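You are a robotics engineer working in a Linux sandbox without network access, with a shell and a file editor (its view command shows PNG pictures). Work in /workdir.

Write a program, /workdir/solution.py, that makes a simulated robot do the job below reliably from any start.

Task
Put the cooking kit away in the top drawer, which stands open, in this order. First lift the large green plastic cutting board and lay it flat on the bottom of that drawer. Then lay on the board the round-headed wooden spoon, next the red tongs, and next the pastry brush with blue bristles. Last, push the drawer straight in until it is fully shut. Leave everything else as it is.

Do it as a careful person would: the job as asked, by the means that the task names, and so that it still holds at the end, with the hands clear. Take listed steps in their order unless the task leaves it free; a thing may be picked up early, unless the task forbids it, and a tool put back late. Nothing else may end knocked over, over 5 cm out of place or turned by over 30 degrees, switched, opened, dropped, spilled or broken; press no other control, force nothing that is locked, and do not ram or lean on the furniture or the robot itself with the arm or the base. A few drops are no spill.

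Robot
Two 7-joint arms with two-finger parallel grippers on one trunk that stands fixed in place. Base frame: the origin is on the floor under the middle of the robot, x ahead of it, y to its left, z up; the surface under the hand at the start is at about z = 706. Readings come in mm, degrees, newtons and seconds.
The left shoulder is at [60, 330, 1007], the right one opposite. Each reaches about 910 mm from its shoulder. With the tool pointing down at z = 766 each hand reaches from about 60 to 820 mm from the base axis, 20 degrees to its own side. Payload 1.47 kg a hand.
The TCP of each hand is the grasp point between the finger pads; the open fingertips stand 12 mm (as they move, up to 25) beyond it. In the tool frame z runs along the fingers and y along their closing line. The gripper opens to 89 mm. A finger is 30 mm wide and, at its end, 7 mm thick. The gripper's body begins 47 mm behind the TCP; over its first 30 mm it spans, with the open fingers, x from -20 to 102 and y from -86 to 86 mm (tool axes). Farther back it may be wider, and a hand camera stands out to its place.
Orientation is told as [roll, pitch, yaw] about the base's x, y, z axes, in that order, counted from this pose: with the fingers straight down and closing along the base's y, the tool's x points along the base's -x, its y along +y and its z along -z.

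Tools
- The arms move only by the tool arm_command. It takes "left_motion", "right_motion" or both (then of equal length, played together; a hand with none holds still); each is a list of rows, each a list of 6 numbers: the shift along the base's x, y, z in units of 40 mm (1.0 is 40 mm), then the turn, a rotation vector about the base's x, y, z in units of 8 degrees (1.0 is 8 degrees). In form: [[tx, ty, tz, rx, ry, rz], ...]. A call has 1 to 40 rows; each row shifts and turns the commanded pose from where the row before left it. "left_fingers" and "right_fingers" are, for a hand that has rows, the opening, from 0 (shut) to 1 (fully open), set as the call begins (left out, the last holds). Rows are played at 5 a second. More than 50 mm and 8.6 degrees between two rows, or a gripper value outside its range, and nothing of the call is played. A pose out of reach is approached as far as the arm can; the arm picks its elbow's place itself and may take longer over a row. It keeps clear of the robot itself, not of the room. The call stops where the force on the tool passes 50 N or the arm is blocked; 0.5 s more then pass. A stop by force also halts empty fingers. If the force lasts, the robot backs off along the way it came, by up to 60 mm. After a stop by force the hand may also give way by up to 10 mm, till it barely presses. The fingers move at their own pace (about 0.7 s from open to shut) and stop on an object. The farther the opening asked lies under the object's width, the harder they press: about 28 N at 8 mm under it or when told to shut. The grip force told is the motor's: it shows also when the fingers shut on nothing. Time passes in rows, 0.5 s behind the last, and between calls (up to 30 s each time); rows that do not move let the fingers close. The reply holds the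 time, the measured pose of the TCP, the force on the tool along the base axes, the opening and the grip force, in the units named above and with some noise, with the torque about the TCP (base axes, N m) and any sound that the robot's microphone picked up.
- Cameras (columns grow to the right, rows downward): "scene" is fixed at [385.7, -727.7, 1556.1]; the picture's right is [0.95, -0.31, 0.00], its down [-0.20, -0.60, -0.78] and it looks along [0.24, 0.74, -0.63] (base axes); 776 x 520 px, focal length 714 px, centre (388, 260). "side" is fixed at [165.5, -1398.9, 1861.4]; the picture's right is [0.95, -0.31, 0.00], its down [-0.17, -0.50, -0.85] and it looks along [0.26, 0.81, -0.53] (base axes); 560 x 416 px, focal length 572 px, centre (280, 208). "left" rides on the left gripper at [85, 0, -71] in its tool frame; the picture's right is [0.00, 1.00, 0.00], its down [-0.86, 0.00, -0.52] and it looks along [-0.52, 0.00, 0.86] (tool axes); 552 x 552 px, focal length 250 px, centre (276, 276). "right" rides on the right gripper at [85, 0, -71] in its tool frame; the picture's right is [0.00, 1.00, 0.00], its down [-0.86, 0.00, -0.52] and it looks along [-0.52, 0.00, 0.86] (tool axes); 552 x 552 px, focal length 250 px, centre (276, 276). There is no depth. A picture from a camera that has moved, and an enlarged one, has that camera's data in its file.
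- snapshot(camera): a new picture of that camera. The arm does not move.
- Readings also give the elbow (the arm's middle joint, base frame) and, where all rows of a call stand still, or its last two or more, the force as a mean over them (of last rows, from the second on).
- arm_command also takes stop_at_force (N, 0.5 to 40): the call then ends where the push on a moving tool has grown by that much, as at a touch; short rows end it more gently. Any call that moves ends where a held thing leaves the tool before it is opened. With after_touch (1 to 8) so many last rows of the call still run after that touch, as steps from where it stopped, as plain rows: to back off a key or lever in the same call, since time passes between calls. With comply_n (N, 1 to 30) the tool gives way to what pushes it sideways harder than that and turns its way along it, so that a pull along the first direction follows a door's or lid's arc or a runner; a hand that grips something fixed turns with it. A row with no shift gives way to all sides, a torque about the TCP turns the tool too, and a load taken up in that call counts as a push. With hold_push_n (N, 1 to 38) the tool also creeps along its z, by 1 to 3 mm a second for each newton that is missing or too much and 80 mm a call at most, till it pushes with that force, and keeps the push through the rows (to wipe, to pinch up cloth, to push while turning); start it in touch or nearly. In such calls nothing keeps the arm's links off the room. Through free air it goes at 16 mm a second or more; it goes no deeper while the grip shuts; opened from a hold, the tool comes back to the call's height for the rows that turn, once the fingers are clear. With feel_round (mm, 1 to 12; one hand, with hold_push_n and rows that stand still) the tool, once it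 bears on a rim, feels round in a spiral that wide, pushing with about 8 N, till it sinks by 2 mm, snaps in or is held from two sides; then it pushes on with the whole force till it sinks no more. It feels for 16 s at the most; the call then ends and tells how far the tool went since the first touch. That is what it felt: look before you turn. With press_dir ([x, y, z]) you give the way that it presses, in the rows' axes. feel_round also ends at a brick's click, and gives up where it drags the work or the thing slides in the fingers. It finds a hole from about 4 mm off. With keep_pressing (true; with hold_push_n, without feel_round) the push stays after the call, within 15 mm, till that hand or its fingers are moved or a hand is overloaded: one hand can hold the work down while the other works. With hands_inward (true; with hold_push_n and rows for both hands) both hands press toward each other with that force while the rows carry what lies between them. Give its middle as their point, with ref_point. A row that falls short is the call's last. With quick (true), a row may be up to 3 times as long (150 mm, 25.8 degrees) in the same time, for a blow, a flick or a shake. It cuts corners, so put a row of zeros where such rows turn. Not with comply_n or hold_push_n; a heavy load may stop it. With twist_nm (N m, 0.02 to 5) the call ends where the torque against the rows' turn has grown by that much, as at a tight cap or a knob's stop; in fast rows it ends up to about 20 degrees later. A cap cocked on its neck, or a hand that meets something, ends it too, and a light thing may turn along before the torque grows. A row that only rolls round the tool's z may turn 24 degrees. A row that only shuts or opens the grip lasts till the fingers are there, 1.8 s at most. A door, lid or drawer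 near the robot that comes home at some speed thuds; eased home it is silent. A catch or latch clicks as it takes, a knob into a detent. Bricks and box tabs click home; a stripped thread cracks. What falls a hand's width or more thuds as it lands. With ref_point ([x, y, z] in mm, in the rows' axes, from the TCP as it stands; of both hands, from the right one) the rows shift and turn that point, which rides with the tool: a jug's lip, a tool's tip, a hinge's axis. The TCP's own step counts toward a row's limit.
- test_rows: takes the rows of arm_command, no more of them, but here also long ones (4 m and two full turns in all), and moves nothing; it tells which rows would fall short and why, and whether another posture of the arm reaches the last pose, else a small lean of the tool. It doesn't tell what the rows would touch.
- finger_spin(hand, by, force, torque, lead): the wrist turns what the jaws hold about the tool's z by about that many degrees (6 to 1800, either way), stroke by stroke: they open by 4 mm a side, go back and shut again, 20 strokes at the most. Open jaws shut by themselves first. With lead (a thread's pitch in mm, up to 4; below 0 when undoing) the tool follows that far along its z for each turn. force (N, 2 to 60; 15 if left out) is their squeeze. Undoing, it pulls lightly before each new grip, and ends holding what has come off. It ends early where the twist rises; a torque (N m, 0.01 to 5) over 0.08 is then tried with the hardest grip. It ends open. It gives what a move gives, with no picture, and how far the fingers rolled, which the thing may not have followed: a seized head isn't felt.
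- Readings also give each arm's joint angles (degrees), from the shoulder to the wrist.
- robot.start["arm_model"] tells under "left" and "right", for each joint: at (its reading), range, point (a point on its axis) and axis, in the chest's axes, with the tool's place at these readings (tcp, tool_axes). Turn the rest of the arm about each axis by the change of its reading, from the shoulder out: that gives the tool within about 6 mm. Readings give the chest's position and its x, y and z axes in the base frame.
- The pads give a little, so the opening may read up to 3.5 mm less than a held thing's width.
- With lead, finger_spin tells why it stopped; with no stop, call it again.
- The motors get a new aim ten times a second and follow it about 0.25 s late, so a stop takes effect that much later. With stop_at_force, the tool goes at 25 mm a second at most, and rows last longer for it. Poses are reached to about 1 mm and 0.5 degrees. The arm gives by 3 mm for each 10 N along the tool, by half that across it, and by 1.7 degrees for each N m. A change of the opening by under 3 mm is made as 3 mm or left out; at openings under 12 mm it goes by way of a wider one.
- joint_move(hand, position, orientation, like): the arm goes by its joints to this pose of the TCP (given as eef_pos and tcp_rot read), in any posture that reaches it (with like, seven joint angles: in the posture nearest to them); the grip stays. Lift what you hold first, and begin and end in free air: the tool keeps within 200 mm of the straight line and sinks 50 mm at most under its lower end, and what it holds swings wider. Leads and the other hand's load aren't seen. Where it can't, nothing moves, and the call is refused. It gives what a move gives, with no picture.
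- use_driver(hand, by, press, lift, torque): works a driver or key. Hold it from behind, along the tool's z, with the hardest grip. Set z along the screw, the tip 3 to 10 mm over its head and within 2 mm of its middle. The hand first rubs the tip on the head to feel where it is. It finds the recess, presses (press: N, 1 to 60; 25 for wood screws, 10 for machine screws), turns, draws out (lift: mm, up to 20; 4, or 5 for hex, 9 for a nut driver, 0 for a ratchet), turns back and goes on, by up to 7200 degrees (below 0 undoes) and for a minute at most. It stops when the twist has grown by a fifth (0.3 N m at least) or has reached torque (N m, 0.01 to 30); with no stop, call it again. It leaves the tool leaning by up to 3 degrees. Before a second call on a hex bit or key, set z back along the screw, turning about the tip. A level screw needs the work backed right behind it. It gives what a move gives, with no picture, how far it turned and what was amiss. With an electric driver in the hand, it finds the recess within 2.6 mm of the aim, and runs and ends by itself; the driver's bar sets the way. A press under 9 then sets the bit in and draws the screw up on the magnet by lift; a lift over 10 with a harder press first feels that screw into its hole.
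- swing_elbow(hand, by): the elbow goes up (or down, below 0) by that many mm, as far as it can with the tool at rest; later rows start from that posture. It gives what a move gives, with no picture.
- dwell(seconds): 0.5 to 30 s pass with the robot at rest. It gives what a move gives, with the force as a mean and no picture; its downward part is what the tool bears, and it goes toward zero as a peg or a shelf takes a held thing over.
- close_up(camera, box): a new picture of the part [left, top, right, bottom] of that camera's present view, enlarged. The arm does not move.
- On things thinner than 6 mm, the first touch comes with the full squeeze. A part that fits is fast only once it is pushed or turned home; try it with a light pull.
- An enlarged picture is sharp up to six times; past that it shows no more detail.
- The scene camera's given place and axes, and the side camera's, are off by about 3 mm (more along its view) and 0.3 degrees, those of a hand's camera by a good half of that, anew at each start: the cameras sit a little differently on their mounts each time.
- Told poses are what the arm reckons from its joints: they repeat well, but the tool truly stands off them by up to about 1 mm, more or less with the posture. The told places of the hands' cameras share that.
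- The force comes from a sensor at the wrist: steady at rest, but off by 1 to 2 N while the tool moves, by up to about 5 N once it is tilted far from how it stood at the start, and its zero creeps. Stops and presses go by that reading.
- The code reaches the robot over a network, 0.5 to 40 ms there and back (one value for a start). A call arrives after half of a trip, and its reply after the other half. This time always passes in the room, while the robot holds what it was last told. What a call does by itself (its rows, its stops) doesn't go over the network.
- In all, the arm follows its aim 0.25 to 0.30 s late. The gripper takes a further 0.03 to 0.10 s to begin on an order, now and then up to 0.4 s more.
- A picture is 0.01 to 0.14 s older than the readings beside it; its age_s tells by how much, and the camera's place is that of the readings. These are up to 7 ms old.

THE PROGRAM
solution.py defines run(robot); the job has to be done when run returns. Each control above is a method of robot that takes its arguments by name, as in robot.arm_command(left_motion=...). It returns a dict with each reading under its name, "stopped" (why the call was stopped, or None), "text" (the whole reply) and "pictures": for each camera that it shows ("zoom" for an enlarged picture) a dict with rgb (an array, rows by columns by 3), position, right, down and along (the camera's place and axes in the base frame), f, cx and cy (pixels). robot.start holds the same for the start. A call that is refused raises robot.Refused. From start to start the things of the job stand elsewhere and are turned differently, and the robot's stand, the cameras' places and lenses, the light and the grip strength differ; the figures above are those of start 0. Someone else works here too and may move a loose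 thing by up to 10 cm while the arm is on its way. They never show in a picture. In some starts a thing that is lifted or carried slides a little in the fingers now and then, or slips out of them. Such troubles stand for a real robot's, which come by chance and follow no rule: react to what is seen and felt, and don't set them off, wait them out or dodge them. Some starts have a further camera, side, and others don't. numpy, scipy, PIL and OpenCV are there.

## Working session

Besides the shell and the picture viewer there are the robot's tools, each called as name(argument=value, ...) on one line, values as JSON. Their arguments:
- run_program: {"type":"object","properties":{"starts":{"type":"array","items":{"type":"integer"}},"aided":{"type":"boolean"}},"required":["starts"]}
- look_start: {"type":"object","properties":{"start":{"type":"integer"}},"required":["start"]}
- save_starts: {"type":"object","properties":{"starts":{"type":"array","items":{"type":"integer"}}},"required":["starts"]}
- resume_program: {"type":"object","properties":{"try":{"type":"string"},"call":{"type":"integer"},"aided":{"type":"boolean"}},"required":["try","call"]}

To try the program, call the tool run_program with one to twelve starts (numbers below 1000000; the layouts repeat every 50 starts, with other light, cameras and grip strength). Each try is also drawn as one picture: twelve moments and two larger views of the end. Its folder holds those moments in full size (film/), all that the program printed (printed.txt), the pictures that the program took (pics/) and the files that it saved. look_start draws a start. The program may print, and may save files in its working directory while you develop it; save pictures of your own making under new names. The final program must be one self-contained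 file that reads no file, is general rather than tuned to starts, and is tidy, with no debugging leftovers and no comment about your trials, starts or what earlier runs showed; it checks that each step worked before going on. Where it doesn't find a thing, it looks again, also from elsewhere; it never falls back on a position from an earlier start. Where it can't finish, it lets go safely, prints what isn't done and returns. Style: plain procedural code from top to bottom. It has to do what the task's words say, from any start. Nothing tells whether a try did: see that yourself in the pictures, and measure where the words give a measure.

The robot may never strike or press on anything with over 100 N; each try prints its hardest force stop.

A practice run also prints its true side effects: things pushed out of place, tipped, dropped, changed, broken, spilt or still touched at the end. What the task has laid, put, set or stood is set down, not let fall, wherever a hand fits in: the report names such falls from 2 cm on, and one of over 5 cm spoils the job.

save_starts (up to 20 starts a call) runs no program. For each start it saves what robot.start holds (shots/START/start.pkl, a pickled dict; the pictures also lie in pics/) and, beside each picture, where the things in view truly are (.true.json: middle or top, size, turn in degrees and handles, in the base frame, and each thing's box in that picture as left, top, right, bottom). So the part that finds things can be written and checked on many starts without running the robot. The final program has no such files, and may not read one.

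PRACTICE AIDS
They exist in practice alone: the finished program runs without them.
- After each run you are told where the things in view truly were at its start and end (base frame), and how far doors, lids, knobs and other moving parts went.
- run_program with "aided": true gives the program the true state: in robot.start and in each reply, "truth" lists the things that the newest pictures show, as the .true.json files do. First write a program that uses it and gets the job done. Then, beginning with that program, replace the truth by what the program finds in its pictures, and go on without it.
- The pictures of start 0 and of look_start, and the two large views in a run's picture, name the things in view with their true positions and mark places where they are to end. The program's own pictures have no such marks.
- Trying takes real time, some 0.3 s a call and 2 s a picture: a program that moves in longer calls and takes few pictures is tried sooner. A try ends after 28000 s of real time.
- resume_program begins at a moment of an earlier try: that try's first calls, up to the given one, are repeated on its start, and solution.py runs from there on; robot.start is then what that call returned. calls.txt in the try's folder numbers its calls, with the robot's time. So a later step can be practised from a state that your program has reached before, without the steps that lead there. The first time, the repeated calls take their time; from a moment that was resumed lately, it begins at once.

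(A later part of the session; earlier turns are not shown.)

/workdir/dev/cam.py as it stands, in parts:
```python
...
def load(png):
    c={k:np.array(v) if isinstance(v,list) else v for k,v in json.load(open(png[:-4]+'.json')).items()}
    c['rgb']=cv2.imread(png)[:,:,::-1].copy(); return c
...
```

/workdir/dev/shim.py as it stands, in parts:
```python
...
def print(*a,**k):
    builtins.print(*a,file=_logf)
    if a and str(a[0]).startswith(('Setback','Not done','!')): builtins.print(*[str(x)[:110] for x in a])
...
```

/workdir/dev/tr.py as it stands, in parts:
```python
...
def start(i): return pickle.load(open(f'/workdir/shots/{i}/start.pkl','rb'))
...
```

```bash
cd /workdir; cat src/60_utensils.py src/70_run.py; cat dev/shim.py
```

```text
# ---------------------------------------------------------------- the utensils

@functools.cache
def width_at(name, x):
    """A utensil's width between the fingers, taken at this point of its length."""
    points = outline(name)
    return round(2 * np.abs(points[np.abs(points[:, 0] - x) < 22, 1]).max()) + 4


def tip_depth(axes, opening):
    """How far the fingertips' lowest corner lies under the TCP."""
    return np.abs(axes[2]) @ [15, opening / 2 + 7, tip_reach(opening)]


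def grip_options(job, name, hands):
    """Ways to take a utensil from above: the hand leans along it, and the fingertips just clear what it lies on."""
    place, (first, last, best) = job["places"][name], GRIP_RANGE[name]
    others, options = other_utensils(job, name), []
    for end, tilt, roll in itertools.product((0, 180), (0, 15, 30, 40, 50, 60), (0, -8, 8, -16, 16)):
        axes, downward = leaning(place[3] + end, tilt, roll), leaning(place[3] + end, 0, roll)[:, 2]
        for x in range(first, last + 1, 15):
            width, spot = width_at(name, x), placed(np.array([x, 0, outline(name)[:, 2].mean()]), place)
            opening, position = min(width + 16, FULL_OPEN), spot - axes @ [-15 if tilt else 0, 0, tip_reach(width)]
            height = position[2] - place[2] - max(tip_depth(axes, opening), tip_depth(axes, width)) - 1.5
            grip = pose_at(position - height * downward / downward[2], axes)
            hover = shifted(grip, 75 * UP - tilt / 3 * heading(place[3] + end))
            cost = abs(x - best) / 4 + abs(tilt - 15) / 5 + 3 * abs(roll) + 6 * max(7 - hand_room(grip, opening, others), 0)
            cost += 20 * sum(np.linalg.norm(spot - missed) < 20 for missed in job["missed"])
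            options += [{"hand": hand, "course": [aloft(job, hand, hover), hover, grip], "opening": opening,
                         "cost": cost, "spot": spot, "width": width} for hand in hands]
    return options


def best_goals(job, name, goals, boxes, count):
    """The cheapest of the goals (place, cost) at which the utensil lies free of the boxes and the other utensils."""
    others, free = other_utensils(job, name), []
    for place, cost in sorted(goals, key=lambda goal: goal[1]):
        points = placed(outline(name), place)
        if len(free) < count and min(cdist(points, others).min(initial=np.inf), box_clearance(points, boxes).min()) > 12:
            free.append((place, cost))
    return free


def slots(job, name):
    """Free places on the board, as near as may be to the line that is meant for this utensil."""
    board = job["places"]["board"]
    facing, (length, width, _) = wrap(board[3] + 90, 180), np.abs(outline(name)).max(axis=0)
    goals = []
    for off, along, end in itertools.product(range(-156, 157, 12), range(-75, 76, 25), (-90, 90)):
        across = SLOT[name] + off
        if abs(across) + width < BOARD_WIDE / 2 - 5 and abs(along) + length < BOARD_LONG / 2 - 10:
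            middle = board[:3] + across * heading(facing) + along * heading(facing + 90) + BOARD_THICK * UP
            if middle[0] + width < -25:
                goals.append((np.array([*middle, facing + end]), abs(off) + abs(along) / 5))
    return best_goals(job, name, goals, KEEP_OUT, 18)


def stages(job, name, hand):
    """Free places on the counter that are nearer to this hand's shoulder than the utensil is now."""
    place, shoulder = job["places"][name], job["arms"][hand]["shoulder"]
    goals = []
    for u, v, swing in itertools.product(range(70, 330, 30), range(-240, 200, 30), (0, -15, 15, -35, 35, -60, 60, -90, 90)):
        stage = np.array([u, v, COUNTER_Z, place[3] + swing])
        gain = np.linalg.norm(place[:2] - shoulder[:2]) - np.linalg.norm(stage[:2] - shoulder[:2])
        if gain > 40 and placed(outline(name), stage)[:, 0].min() > -40:
            askew = abs(wrap(stage[3] - bearing(stage[:3] - shoulder), 180))
            goals.append((stage, (askew + abs(swing) / 3) / 5 - min(gain, 200) / 5))
    return best_goals(job, name, goals, counter_boxes(job)[1:], 12)


def way_to(start, goal, lift, length_ahead):
    """The places that a utensil passes: it keeps low, and sinks into the drawer once it is past the counter's edge."""
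    goal = np.array([*goal[:3], start[3] + wrap(goal[3] - start[3])])
    lifted, above = (np.array([u, v, max(start[2], goal[2]) + lift, yaw]) for u, v, _, yaw in (start, goal))
    shares = np.linspace(0, 1, 4)[:, None]
    if goal[2] < RIM_Z < start[2]:
        gate = np.array([min(-25 - length_ahead, -80), np.clip(start[1], -130, 130), *lifted[2:]])
        return [lifted, *(gate + (goal + [0, 0, 42, 0] - gate) * shares ** [2, 1, 0.6, 1]), goal]
    return [lifted, *(lifted + (above - lifted) * (1 + 3 * shares) / 4), goal]


def is_clear(job, name, way):
    """Whether the utensil, once lifted, stays off the furniture and the other utensils on this way."""
    legs = [np.linspace(start, end, 12) for start, end in zip(way, way[1:-1])]
    points, others = np.array([placed(outline(name), place) for place in np.vstack(legs)]), other_utensils(job, name)
    room = np.minimum(box_clearance(points, surroundings(job)).min(axis=1),
                      [cdist(at, others).min(initial=np.inf) - 8 for at in points])
    return room.min() > min(room[0] - 2, 6)


def carry_options(job, name, grips, goals):
    """Each grip's course, carried on along each clear way to a goal."""
    start, others, options = job["places"][name], other_utensils(job, name), []
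    for (goal, goal_cost), lift in itertools.product(goals, (15, 42, 80)):
        way = way_to(start, goal, lift, placed(outline(name), start)[:, 0].max() - start[0])
        frames = np.array([frame_of(place) for place in way]) @ np.linalg.inv(frame_of(start))
        for grip in grips if is_clear(job, name, way) else ():
            laden = list(frames @ grip["course"][2])
            cost = grip["total"] + goal_cost + lift / 4 + 6 * max(7 - hand_room(laden[-1], grip["opening"], others), 0)
            away = shifted(laden[-1], max(COUNTER_Z - laden[-1][2, 3], 75) * UP)
            course = grip["course"] + laden + [away, aloft(job, grip["hand"], away)]
            options.append(dict(grip, course=course, cost=cost, goal=goal))
    return options


def plan_carry(job, name, hand=None):
    """The best way to lay a utensil on the board, else nearer by; with a hand given, from where that hand stands."""
    options = grip_options(job, name, [hand] if hand else HANDS)
    for option in options if hand else ():
        option["course"][0], option["posture"] = tool_pose(job, hand), joint_angles(job, hand)
        distance, angle = gap_between(*option["course"][:2])
        option["cost"] += min(distance / 5 + angle, 25)
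    boxes = surroundings(job)
    grips = workable(job, options, boxes, wanted=24)[:24]
    if not hand:
        grips = [{key: value for key, value in grip.items() if key != "posture"} for grip in grips]
    plans = workable(job, carry_options(job, name, grips, slots(job, name)), boxes)
    for own in HANDS if not plans else ():
        own_grips = [grip for grip in grips if grip["hand"] == own]
        plans += workable(job, carry_options(job, name, own_grips, stages(job, name, own)), boxes) if own_grips else []
    return min(plans, key=lambda plan: plan["total"], default=None)


def hover_over(job, name, plan):
    """Goes over the utensil and looks, till the plan made from that look begins right where the hand is."""
    hand = plan["hand"]
    take_turn(job, plan)
    for _ in range(4):
        move(job, hand, [plan["course"][1]], opening=FULL_OPEN)
        if name not in survey(job, look(job, [hand, "scene"])):
            job["missed"].append(plan["spot"])
            raise Setback(f"the {name} isn't where it was")
        plan = plan_carry(job, name, hand)
        if not plan:
            break
        if gap_between(*plan["course"][:2])[0] < 25:
            return plan
    raise Setback(f"the {name} can't be taken from here")


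def take(job, name, plan):
    """Feels with the fingertips for what the utensil lies on, and shuts the jaws just over that."""
    hand, (_, hover, grip, *_) = plan["hand"], plan["course"]
    job["missed"].append(plan["spot"])
    move(job, hand, [hover, shifted(grip, 35 * UP)], opening=plan["opening"], pace=15)
    if not move(job, hand, [shifted(grip, 4 * UP)], pace=6, touch=5):
        move(job, hand, [shifted(grip, -22 * UP)], pace=2, touch=4)
    pose = tool_pose(job, hand)
    if pose[2, 3] - tip_depth(grip[:3, :3], plan["opening"]) > job["places"][name][2] + 4:
        raise Setback(f"the fingers met something above the {name}")
    growth = tip_depth(grip[:3, :3], plan["width"]) - tip_depth(grip[:3, :3], plan["opening"])
    move(job, hand, [shifted(grip, ((pose - grip)[2, 3] + growth + 0.7) * UP)], pace=2)
    confirm(job, name, job["places"][name], hand)
    if set_jaws(job, hand, 0) < 5:
        raise Setback(f"the fingers missed the {name}")
    job["missed"].clear()


def carry(job, name, plan):
    """Takes the utensil along its way, sets it down by touch, and leaves the open hand over it."""
    hand, (lifted, *way, down, away) = plan["hand"], plan["course"][3:-1]
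    job["load"] = hand, [tool_pose(job, hand), lifted, *way, down], plan["opening"]
    move(job, hand, [lifted], pace=8)
    move(job, hand, way + [shifted(down, 14 * UP)], pace=25)
    move(job, hand, [shifted(down, -4 * UP)], pace=3, touch=4)
    set_jaws(job, hand, plan["opening"])
    del job["load"]
    job["places"][name] = plan["goal"]
    move(job, hand, [shifted(down, 35 * UP)], pace=12)
    move(job, hand, [away])
    set_jaws(job, hand, FULL_OPEN)


def stow_utensil(job, name):
    find(job, name)
    plan = plan_carry(job, name)
    if not plan:
        raise Setback(f"neither arm can reach the {name}")
    plan = hover_over(job, name, plan)
    take(job, name, plan)
    carry(job, name, plan)
    seen = survey(job, look(job, [plan["hand"], "scene"]))
    move(job, plan["hand"], plan["course"][-1:])
    if name not in seen:
        find(job, name)
    return in_place(job, name)


# ---------------------------------------------------------------- the drawer

def check_drawer(job):
    """Looks into the drawer once more, and takes back the steps from the first whose thing has left its place."""
    seen = survey(job, look_at(job, job["places"]["board"][:3]))
    for name in SHAPES:
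        if name not in seen:
            find(job, name)
        if not in_place(job, name):
            del job["done"][job["done"].index(name):]
            raise Setback(f"the {name} has left its place")
    return True


def shut_option(job, hand, v, yaw, first_tilt):
    """A course on which the shut fingers' tips push the front panel straight in."""
    def by_tip(u, z, tilt):
        axes = leaning(yaw, tilt)
        return pose_at([u, v, z] - axes @ [15, 0, tip_reach(0)], axes)

    start, z = job["panel"] - 25, PANEL_Z - 26
    course = [by_tip(start, CLEAR_Z, first_tilt), by_tip(start, z, first_tilt), by_tip(min(start + 60, -40), z, first_tilt),
              by_tip(-40, z, 52), by_tip(SHUT_U + 18, z, 52), by_tip(-60, z, 52), by_tip(-130, CLEAR_Z, 45)]
    return {"hand": hand, "course": course, "opening": 0, "cost": abs(v) / 10 + abs(yaw) / 3 + abs(first_tilt - 15) / 5}


def plan_shut(job):
    choices = itertools.product(HANDS, (0, -60, 60, -130, 130), (0, -20, 20, -40, 40), (15, 0, 30))
    plans = workable(job, [shut_option(job, *choice) for choice in choices], [counter_boxes(job)[0], *KEEP_OUT])
    if not plans:
        raise Setback("neither arm can push the drawer")
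    return plans[0]


def shut_drawer(job):
    plan = plan_shut(job)
    hand, (_, before, begun, near, home, back, high) = plan["hand"], plan["course"]
    take_turn(job, plan)
    move(job, hand, [shifted(before, 45 * UP)], opening=0)
    if move(job, hand, [before], pace=6, touch=5):
        job["panel"] -= 25
        raise Setback("the fingers met the drawer's top")
    stopped = move(job, hand, [begun, near], pace=6, touch=20) or move(job, hand, [home], pace=3, touch=10)
    job["panel"] = carried(tool_pose(job, hand), np.array([[15, 0, tip_reach(0)]]))[0, 0]
    if not stopped or job["panel"] < SHUT_U - 12:
        raise Setback("the drawer didn't come home")
    move(job, hand, [back], pace=15)
    move(job, hand, [high])
    return True


# ---------------------------------------------------------------- the job

def do_step(job, step):
    """Tries a step once, and tells whether it was then seen or felt to be done."""
    if step in UTENSILS:
        return stow_utensil(job, step)
    return {"room": find_drawer, "board": stow_board, "check": check_drawer, "drawer": shut_drawer}[step](job)


def run(robot):
    job = {"robot": robot, "reading": robot.start, "places": {}, "missed": [], "done": [],
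           "fixed cameras": [camera for camera in robot.start["pictures"] if camera not in HANDS]}
    set_room(job, np.zeros(3), 0.0)
    attempts = dict.fromkeys(STEPS, 0)
    while (left := list(STEPS)[len(job["done"]):]) and attempts[left[0]] < ATTEMPTS:
        attempts[left[0]] += 1
        try:
            let_go(job)
            if do_step(job, left[0]):
                job["done"].append(left[0])
                print(f"Done: {STEPS[left[0]]}.")
        except (Setback, robot.Refused) as setback:
            print(f"Setback: {setback}.")
    if left:
        print("Not done: " + "; ".join(STEPS[step] for step in left) + ".")
    try:
        let_go(job)
        for hand in HANDS:
            park(job, hand)
    except (Setback, robot.Refused) as setback:
        print(f"The hands may not be clear: {setback}.")


# ---- development shim
import builtins
_logf=open('log.txt','w',buffering=1)
def print(*a,**k):
    builtins.print(*a,file=_logf)
    if a and str(a[0]).startswith(('Setback','Not done','!')): builtins.print(*[str(x)[:110] for x in a])
np.set_printoptions(precision=1, suppress=True, linewidth=200)
_N={'board':'plastic board','spoon':'wooden spoon','tongs':'tongs','brush':'pastry brush'}
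_truth={}
class _Log:
    def __init__(s,r):
        s._r=r; s.start=r.start; s.Refused=r.Refused; s.n=0
        for t in r.start.get('truth',[]): _truth[t['name']]=t
    def __getattr__(s,k):
        f=getattr(s._r,k)
        def g(**a):
            s.n+=1; r=f(**a)
            if r.get('truth'): 
                for t in r['truth']: _truth[t['name']]=dict(t,n=s.n)
            if 'left_eef_pos' in r and _job.get('arms'):
                h=a.get('hand') or ('left' if 'left_motion' in a else 'right'); j=dict(_job,reading=r); p=tool_pose(j,h)
                print(f"  [{s.n}] {r['clock']:.0f}s {k[:3]} {h[0]}",p[:3,3],f"t{np.degrees(np.arccos(-p[2,2])):.0f} y{bearing(p[:3,2]+0.01*p[:3,0]):.0f}",'F',np.array(r[h+'_force'])@_job['axes'],'w',r[h+'_gripper_width'],r[h+'_gripper_force'],'q',np.round(r[h+'_joint angles']).astype(int),('like '+str(np.round(a['like']).astype(int))) if 'like' in a else '',(r['stopped'] or '')[:150], r['text'][r['text'].find('sound'):][:80] if 'sound' in r['text'] else '')
            return r
        return g
_job={}
_set_room=set_room
def set_room(job,o,y):
    global _job; _job=job; _set_room(job,o,y)
    t=_truth.get('top linen unit drawer inside')
    if t and 'panel' in job: print('ROOM err',((o-t['top'])@job['axes'])[:2]-[157,0],round(y-t['yaw']-90,2),job['panel'])
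_fit=fit_thing
def fit_thing(name,*a,**k):
    pl,sh=_fit(name,*a,**k); t=_truth.get(_N.get(name.split()[-1])); e=''
    if t:
        c=(t['centre']-_job['origin'])@_job['axes']; yaw=t['yaw']-bearing(_job['axes'][:,0])
        d=(pl[:3]-c)@turn('z',yaw)+([10,14,0] if name=='tongs' else 0)
        e=f"err {d[:2]} {wrap(pl[3]-yaw,180 if name=='board' else 360):.1f} true {c} tilt {t['tilt']} z {t['foot_top_z']} @{t.get('n')}"
    print('      see',name,pl,round(sh,2),e); return pl,sh
_plan=plan_carry
def plan_carry(job,name,*a,**k):
    import time;t0=time.time();p=_plan(job,name,*a,**k)
    print('   plan',name,round(time.time()-t0,1),p and (p['hand'],round((p['spot']-job['places'][name][:3])@heading(job['places'][name][3])),round(np.degrees(np.arccos(-p['course'][2][2,2]))),str(p['goal']),round(p['total'])));return p
_run=run
def run(robot):
    _run(_Log(robot))

def resumed(robot,i,origin,yaw=0.0):
    import pickle
    st=pickle.load(open(f'/workdir/shots/{i}/start.pkl','rb'))
    for k in st:
        if k not in robot.start or k=='pictures': robot.start[k]=st[k]
    job={"robot": robot, "reading": robot.start, "places": {}, "missed": [], "done": [], "fixed cameras": ['scene','side']}
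    set_room(job,np.array([*origin,0.0]),yaw); job['panel']=-439.0
    return job
def tru(job,name,cam='scene',hand=None):
    r=job['robot'].snapshot(camera=cam); t=_truth[_N[name]]
    c=(t['centre']-job['origin'])@job['axes']
    e=''
    if hand: p=tool_pose(job,hand); e=f"in tool {(c-p[:3,3])@p[:3,:3]}"
    print('   TRUE',name,c,'yaw',round(t['yaw']-bearing(job['axes'][:,0]),1),'tilt',t['tilt'],t['foot_top_z'],t.get('n'),e)
def true_place(job,name):
    job['robot'].snapshot(camera='scene'); t=_truth[_N[name]]
    c=(t['centre']-job['origin'])@job['axes']; yaw=t['yaw']-bearing(job['axes'][:,0])
    if name=='tongs': c=c-turn('z',yaw)@[10,14,0]
    return np.array([c[0],c[1],850 if c[2]>800 else 716.5,yaw])
def true_job(robot):
    job={"robot": robot, "reading": robot.start, "places": {}, "missed": [], "done": [], "fixed cameras": ['scene']}
    t=_truth['top linen unit drawer inside']; yaw=t['yaw']+90
    set_room(job,np.array([*t['top'][:2],0.])+157*heading(yaw),yaw); job['panel']=-439.0
    job['pile']=np.array([200,109.])
    return job
```

```bash
cd /workdir; cat dev/ed.py; cat dev/fake.py; cat dev/t_plan.py; cat dev/t_all.py; cat dev/dig.sh; ls runs | tail -30; cat dev/x4.py | head -50
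```

```text
def sub(f,a,b):
    f='/workdir/src/'+f if '/' not in f else f
    s=open(f).read(); assert s.count(a)==1,(f,a,s.count(a)); open(f,'w').write(s.replace(a,b))
def between(f,a,b,new):
    f='/workdir/src/'+f if '/' not in f else f
    s=open(f).read(); i=s.index(a); j=s.index(b,i) if b else len(s); open(f,'w').write(s[:i]+new+s[j:])
import sys,time; sys.path.insert(0,'/workdir/dev')
import sol; from sol import *; from tr import *; from wire import W
np.set_printoptions(precision=1,suppress=True,linewidth=170)
N={'board':'plastic board','spoon':'wooden spoon','tongs':'tongs','brush':'pastry brush'}
class Rb: pass
def fake(i):
    s=start(i);o,R=W(i);o=o+R[:,0]*157;T=truth(i);y0=np.degrees(np.arctan2(R[1,0],R[0,0]))
    rb=Rb();rb.start=s;job={'robot':rb,'reading':dict(s),'places':{},'missed':[],'done':[],'panel':-439.}
    set_room(job,o,y0)
    for n in N:
        t=T[N[n]];c=(t['centre']-o)@R;yaw=t['yaw']-y0
        if n=='tongs': c=c-turn('z',yaw)@[10,14,0]
        job['places'][n]=np.array([c[0],c[1],912 if n=='board' else 850,yaw])
    job['pile']=job['places']['board'][:2].copy()
    def trav(job,plan): job['reading'][plan['hand']+'_joint angles']=plan['posture']
    sol.travel=trav
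    for h in HANDS: park(job,h)
    return job
def why(job,opt,boxes):
    hand=opt['hand'];arm=job['arms'][hand];body=body_balls(job,hand);C=np.array(opt['course']);ws=np.broadcast_to(opt['opening'],len(C))
    for q in (postures(arm,C[:1])[0] if 'posture' not in opt else [opt['posture']]):
        q=q[None];out=[]
        for leg in range(len(C)-1):
            worst=[0,999,999,999,999];inf=['']*5
            for s in np.linspace(0,1,12):
                T=between(C[leg:leg+1],C[leg+1:leg+2],s);q=settle(arm,q,T,3)
                P,_,t=arm_at(arm,q);sp=np.minimum(q-arm['range'][:,0],arm['range'][:,1]-q)[0];sp[3]=min(sp[3],q[0,3]-ELBOW_STRAIGHT)
                L,r=link_balls(P);g=hand_balls(ws[leg+1]);c=np.vstack([L[0],carried(t[0],g[:,:3])]);r=np.r_[r,g[:,3]]
                room=box_clearance(c,boxes)-r;b=(ball_clearance(c,body)-r)[4:]
                d=gap_between(t,T)[0][0]
                if d>2: out.append(f'{leg}:miss{d:.0f}')
                elif sp.min()<8: out.append(f'{leg}:J{sp.argmin()+1}')
                elif room.min()<0: out.append(f'{leg}:box b{room.argmin()} {room.min():.0f} {c[room.argmin()]}')
                elif b.min()<0: out.append(f'{leg}:body b{b.argmin()+4} {b.min():.0f}')
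                else: continue
                break
        print('      ',q[0],out)
from fake import *
for i in map(int,sys.argv[1:]):
    job=fake(i);t=time.time();out=f'{i} '
    try: p=plan_board(job); out+=f"board {p['hand'][0]} {p['total']:.0f} ({time.time()-t:.0f}s)"
    except Setback: out+='BOARD NONE'
    job['places']['board']=np.array([-124,0,705.5,90.])
    for n in UTENSILS:
        for k in range(4):
            t=time.time();p=plan_carry(job,n);pl=job['places'][n]
            if not p: out+=f' | {n} NONE';break
            out+=f" | {n[:2]} {p['hand'][0]} x{(p['spot']-pl[:3])@heading(pl[3]):.0f} t{np.degrees(np.arccos(-p['course'][2][2,2])):.0f} l{p['course'][3][2,3]-p['course'][2][2,3]:.0f} {p['goal'][[0,1,3]].round().astype(int)} c{p['total']:.0f} ({time.time()-t:.0f}s)"
            job['places'][n]=p['goal']
            if p['goal'][2]<800: break
        else: out+=' LOOP'
        if job['places'][n][2]>800: job['places'][n]=slots(job,n)[0][0]
    try: p=plan_shut(job); out+=f" | shut {p['hand'][0]} {p['total']:.0f}"
    except Setback: out+=' SHUT NONE'
    print(out,flush=True)
import sys,time; sys.path.insert(0,'/workdir/dev')
from sol import *; from tr import *; from wire import W
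N={'board':'plastic board','spoon':'wooden spoon','tongs':'tongs','brush':'pastry brush'}
for i in range(int(sys.argv[1]),40,2):
    s=start(i);o,R=W(i);o=o+R[:,0]*157;T=truth(i);y0=np.degrees(np.arctan2(R[1,0],R[0,0]))
    P=[]
    for k,p in s['pictures'].items():
        if k!='scene':continue
        p=in_frame(p,o,R);p['layers']=colour_layers(p,k in HANDS);P.append(p)
    D=[into_drawer(p,-439) for p in P]
    out=f'{i:2d} ';t0=time.time()
    for n in N:
        pl,sh=fit_thing(n,[(P,912 if n=='board' else 850,(-30,-420),(540,300)),(D,716.5,(-409,-253),(40,253))],None)
        t=T[N[n]];c=(t['centre']-o)@R;yaw=t['yaw']-y0
        d=(pl[:3]-c)@turn('z',yaw)
        if n=='tongs': d+=[10,14,0]
        out+=f'{n} {d[0]:4.0f} {d[1]:4.0f} {wrap(pl[3]-yaw,180 if n=="board" else 360):4.0f} {sh:.2f} | '
    print(out,round(time.time()-t0,1))
for d in "$@"; do echo "== $d"; grep -E "plan |Setback|Not done|ROOM|^!" $d/log.txt | sed -E 's/ +/ /g; s/stopped in row [0-9]+ //; s/; the commanded.*//' | cut -c1-100; done
017_start5
018_start2
018_start3
018_start5
018_start9
019_start5
020_start16
020_start18
021_start2
021_start5
021_start7
021_start8
022_start10
022_start11
022_start12
022_start13
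022_start14
022_start2
022_start4
022_start8
023_start15
023_start17
023_start19
023_start20
023_start23
023_start26
023_start27
023_start28
023_start30
023_start36
def _run(robot):
    job=true_job(robot); h='right'
    for hand in HANDS: park(job,hand)
    sh=job['arms'][h]['shoulder']
    pl=true_place(job,'brush'); sp=true_place(job,'spoon'); axes=leaning(pl[3],60)
    grip=pose_at(placed(np.array([-88,0,2.5]),pl)-axes@[-15,0,tip_reach(12)],axes)
    P=workable(job,[dict(hand=h,course=[aloft(job,h,grip),shifted(grip,40*UP),grip],opening=36,cost=0)],surroundings(job))
    travel(job,P[0])
    move(job,h,[shifted(grip,20*UP)],opening=36,pace=25)
    move(job,h,[shifted(grip,-6*UP)],pace=4,touch=3)
    set_jaws(job,h,0); p=tool_pose(job,h); hold=np.linalg.inv(frame_of(pl))@p
    move(job,h,[shifted(p,[0,0,45])],pace=12)
    def by_tip(pt,yaw,pitch):
        A=turn('z',yaw)@turn('y',pitch); return pose_at(pt-A@[100,0,0],A)@hold
    for pitch,over,down in ((12,12,0),(20,12,-5),(20,35,-10),(12,25,-15)):
        sp=true_place(job,'spoon')
        xs=np.array([[x,0,13.] for x in range(-130,50,10)]); pts=placed(xs,sp); pt=pts[np.linalg.norm((pts-sh)[:,:2],axis=1).argmin()]
        yaw=bearing(pt-sh); d=heading(yaw); tip=pt+over*d-over*np.tan(np.radians(pitch))*UP
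        try:
            move(job,h,[by_tip(tip-100*d+40*UP,yaw,pitch),by_tip(tip+25*UP,yaw,pitch)],pace=20)
            move(job,h,[by_tip(tip+(down-5)*UP,yaw,pitch)],pace=4,touch=4)
            tru(job,'brush',hand=h); robot.snapshot(camera='right')
            move(job,h,[by_tip(tip+(down-5)*UP-70*d,yaw,pitch)],pace=5)
            tru(job,'brush',hand=h)
            move(job,h,[by_tip(tip+40*UP-70*d,yaw,pitch)],pace=15)
        except Setback as e: print('! x',e)
        print('!',pitch,over,down,round(np.linalg.norm((pt-sh)[:2])),true_place(job,'spoon')-sp)
```

```bash
cd /workdir; grep -nE "plan |Setback|\[[0-9]+\]" runs/023_start26/log.txt | sed -E 's/ +/ /g' | awk 'NR>=22 && NR<=62' | cut -c1-190; python3 - <<'E'
import pickle
s=pickle.load(open('shots/0/start.pkl','rb')); print(s['arm_model']['right']['range'])
E
```

```text
33: [32] 67s arm r [-240.5 0.7 1060. ] t28 y1 F [-0.3 0. -0.4] w 58.3 0.1 q [ 39 -4 14 113 -25 56 -25] 
34: [33] 68s joi r [-163.2 -18.6 1061.2] t30 y39 F [-0.3 0.1 0.2] w 58.3 0.2 q [ 32 -3 7 116 1 37 -1] like [ 39 -3 0 116 0 37 0] 
35: [34] 70s arm r [-163.2 -18.8 1061.1] t30 y39 F [-0.2 0. -0.1] w 88.3 0.1 q [ 32 -3 7 117 1 37 -1] 
45: plan spoon 4.6 ('right', 40, 60, '[-72.5 -6.9 716.5 90.1]', 48)
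46: [39] 82s joi r [ 81.6 -171.8 1060.2] t60 y0 F [-0.6 -0.2 -0.1] w 88.3 0.0 q [ 78 47 -70 98 71 11 -26] like [ 78 49 -72 98 73 12 -27] 
47: [40] 84s arm r [ 201.5 -122.1 951.1] t60 y-1 F [-0.9 -0.1 0. ] w 88.3 0.0 q [ 52 75 -64 60 66 16 -3] 
52: plan spoon 1.3 ('right', 40, 60, '[-72.6 -8.4 716.5 90.3]', 65)
53: [43] 89s arm r [ 221.4 -121.3 912.7] t60 y0 F [-1.1 0. -0.3] w 28.5 0.0 q [ 46 82 -63 50 64 15 2] 
54: [44] 91s arm r [ 223.2 -122. 880.5] t60 y0 F [-0.9 -0.1 -0.1] w 28.5 0.1 q [ 44 85 -62 48 63 13 3] 
55: [45] 93s arm r [ 222.7 -121.2 876.1] t60 y0 F [-1.2 0. 0.4] w 28.5 0.1 q [ 44 85 -61 48 63 12 4] stopped in row 6 (right hand): the force on the tool changed by as much as was asked; the
56: [46] 94s arm r [ 222.7 -121.1 876.1] t60 y0 F [-0.8 0. 0.2] w 28.5 0.0 q [ 44 85 -62 48 63 13 4] 
58: [50] 97s arm r [ 222.8 -121.5 877.3] t60 y0 F [-0.9 -0.1 0.3] w 10.8 27.5 q [ 44 85 -62 48 63 13 4] 
59: [51] 98s arm r [ 222.3 -120.6 918.1] t60 y0 F [-0.9 0.2 -0.7] w 10.8 28.2 q [ 46 81 -62 50 62 16 3] 
60: [52] 107s arm r [-88.9 9.6 792.6] t60 y88 F [-0.1 0.4 0.9] w 10.8 27.7 q [ 16 69 -3 66 -100 -59 55] stopped in row 37 (right hand): the arm was blocked (hand on something outside); the c
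61:Setback: stopped in row 37 (right hand): the arm was blocked (hand on something outside); the commanded pose is now the measured one.
62: [53] 109s arm r [-88.8 9.6 792.6] t60 y88 F [0. 0.4 0.8] w 10.8 27.8 q [ 16 69 -3 66 -100 -60 55] 
63: [54] 117s arm r [-122.8 -121. 917.6] t60 y0 F [-0.9 -0.2 -0.6] w 10.8 27.6 q [ 56 22 -6 133 67 -45 -25] 
64: [55] 125s arm r [ 222.2 -122.7 877.3] t60 y0 F [-1.4 0.1 1.1] w 10.8 28.2 q [ 43 82 -56 50 54 10 7] 
65: [56] 126s arm r [ 222.4 -122.7 876.2] t60 y0 F [-1. -0.4 0.3] w 27.6 0.0 q [ 43 82 -56 50 54 10 7] 
66: [57] 128s arm r [ 222.2 -122.7 936.4] t60 y0 F [-0.9 0. -0.1] w 27.6 0.1 q [ 45 77 -59 52 56 15 4] 
67: [58] 130s arm r [ 102.5 -172.2 1060. ] t60 y0 F [-0.9 -0.2 -0.1] w 27.6 0.0 q [ 70 44 -62 95 59 8 -19] 
72: plan spoon 4.2 ('right', 40, 60, '[-72.6 -6.6 716.5 90.3]', 47)
73: [61] 138s joi r [ 81.2 -176.4 1059.5] t60 y0 F [-0.5 -0.1 -0.4] w 27.6 0.0 q [ 78 46 -70 99 72 10 -28] like [ 78 47 -71 99 72 11 -27] 
74: [62] 140s arm r [ 200.3 -126. 953. ] t60 y0 F [-0.9 -0.1 -0.2] w 88.7 0.1 q [ 52 74 -62 62 67 15 -6] 
79: plan spoon 1.1 ('right', 40, 60, '[-72.6 -8.5 716.5 90.3]', 58)
80: [65] 145s arm r [ 221.8 -125.5 911.8] t60 y0 F [-0.9 -0.2 -0.2] w 28.5 0.0 q [ 46 81 -62 51 64 15 1] 
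81: [66] 147s arm r [ 222.6 -125.8 881.9] t60 y0 F [-0.7 -0.2 0. ] w 28.5 0.0 q [ 45 84 -61 49 64 12 2] 
82: [67] 149s arm r [ 221.7 -125.4 876.1] t60 y1 F [-1.1 -0.3 0.9] w 28.5 0.4 q [ 45 84 -60 49 64 11 1] stopped in row 6 (right hand): the force on the tool changed by as much as was asked; 
83: [68] 150s arm r [ 221.8 -125.4 876.2] t60 y0 F [-1. -0.3 0.1] w 28.5 0.0 q [ 45 84 -60 49 64 12 1] 
85: [72] 153s arm r [ 221.7 -125.3 876.4] t60 y0 F [-0.9 0. 0.4] w 10.8 27.8 q [ 45 84 -60 49 64 12 1] 
86: [73] 154s arm r [ 221.9 -125.8 891.3] t60 y0 F [-1. 0. -0.3] w 10.8 27.8 q [ 45 83 -60 50 64 13 1] 
87: [74] 164s arm r [-92.6 9.2 791.5] t59 y89 F [-0.1 0.2 0.8] w 10.8 28.4 q [ 13 69 3 66 -106 -57 57] stopped in row 34 (right hand): the arm was blocked (hand on something outside); the co
88:Setback: stopped in row 34 (right hand): the arm was blocked (hand on something outside); the commanded pose is now the measured one.
89: [75] 165s arm r [-92.5 9.2 791.7] t59 y89 F [-0.2 0.3 0.7] w 10.8 27.9 q [ 14 69 2 66 -106 -57 57] 
90: [76] 174s arm r [-122.9 -125.5 891.6] t60 y0 F [-0.8 -0.3 -0.5] w 10.8 28.1 q [ 46 26 4 135 61 -50 -21] 
91: [77] 181s arm r [ 222.3 -125.8 876.3] t60 y0 F [-0.7 0.1 0.5] w 10.8 28.1 q [ 43 82 -54 50 55 9 4] 
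92: [78] 182s arm r [ 222.3 -125.8 876.3] t60 y0 F [-0.8 0. 0. ] w 27.6 0.1 q [ 43 82 -54 50 55 9 4] 
93: [79] 184s arm r [ 222.2 -125.4 936.2] t60 y1 F [-0.8 -0.4 0. ] w 27.6 0.1 q [ 45 77 -58 52 57 14 2] 
94: [80] 185s arm r [ 100.9 -174.4 1060. ] t60 y1 F [-1. -0.1 -0.2] w 27.6 0.2 q [ 70 43 -62 95 61 7 -21] 
99: plan spoon 7.0 ('right', 10, 40, '[-72.7 -6.6 716.5 90.4]', 51)
100: [83] 195s joi r [ 66.5 -176.6 1060.1] t40 y0 F [-0.7 -0.3 0.1] w 27.6 0.1 q [ 64 30 -55 93 21 31 7] like [ 66 31 -57 93 23 31 5] 
[[-175.0, 175.0], [-116.0, 118.0], [-175.0, 175.0], [-3.0, 181.0], [-175.0, 175.0], [-95.0, 178.0], [-175.0, 175.0]]
```

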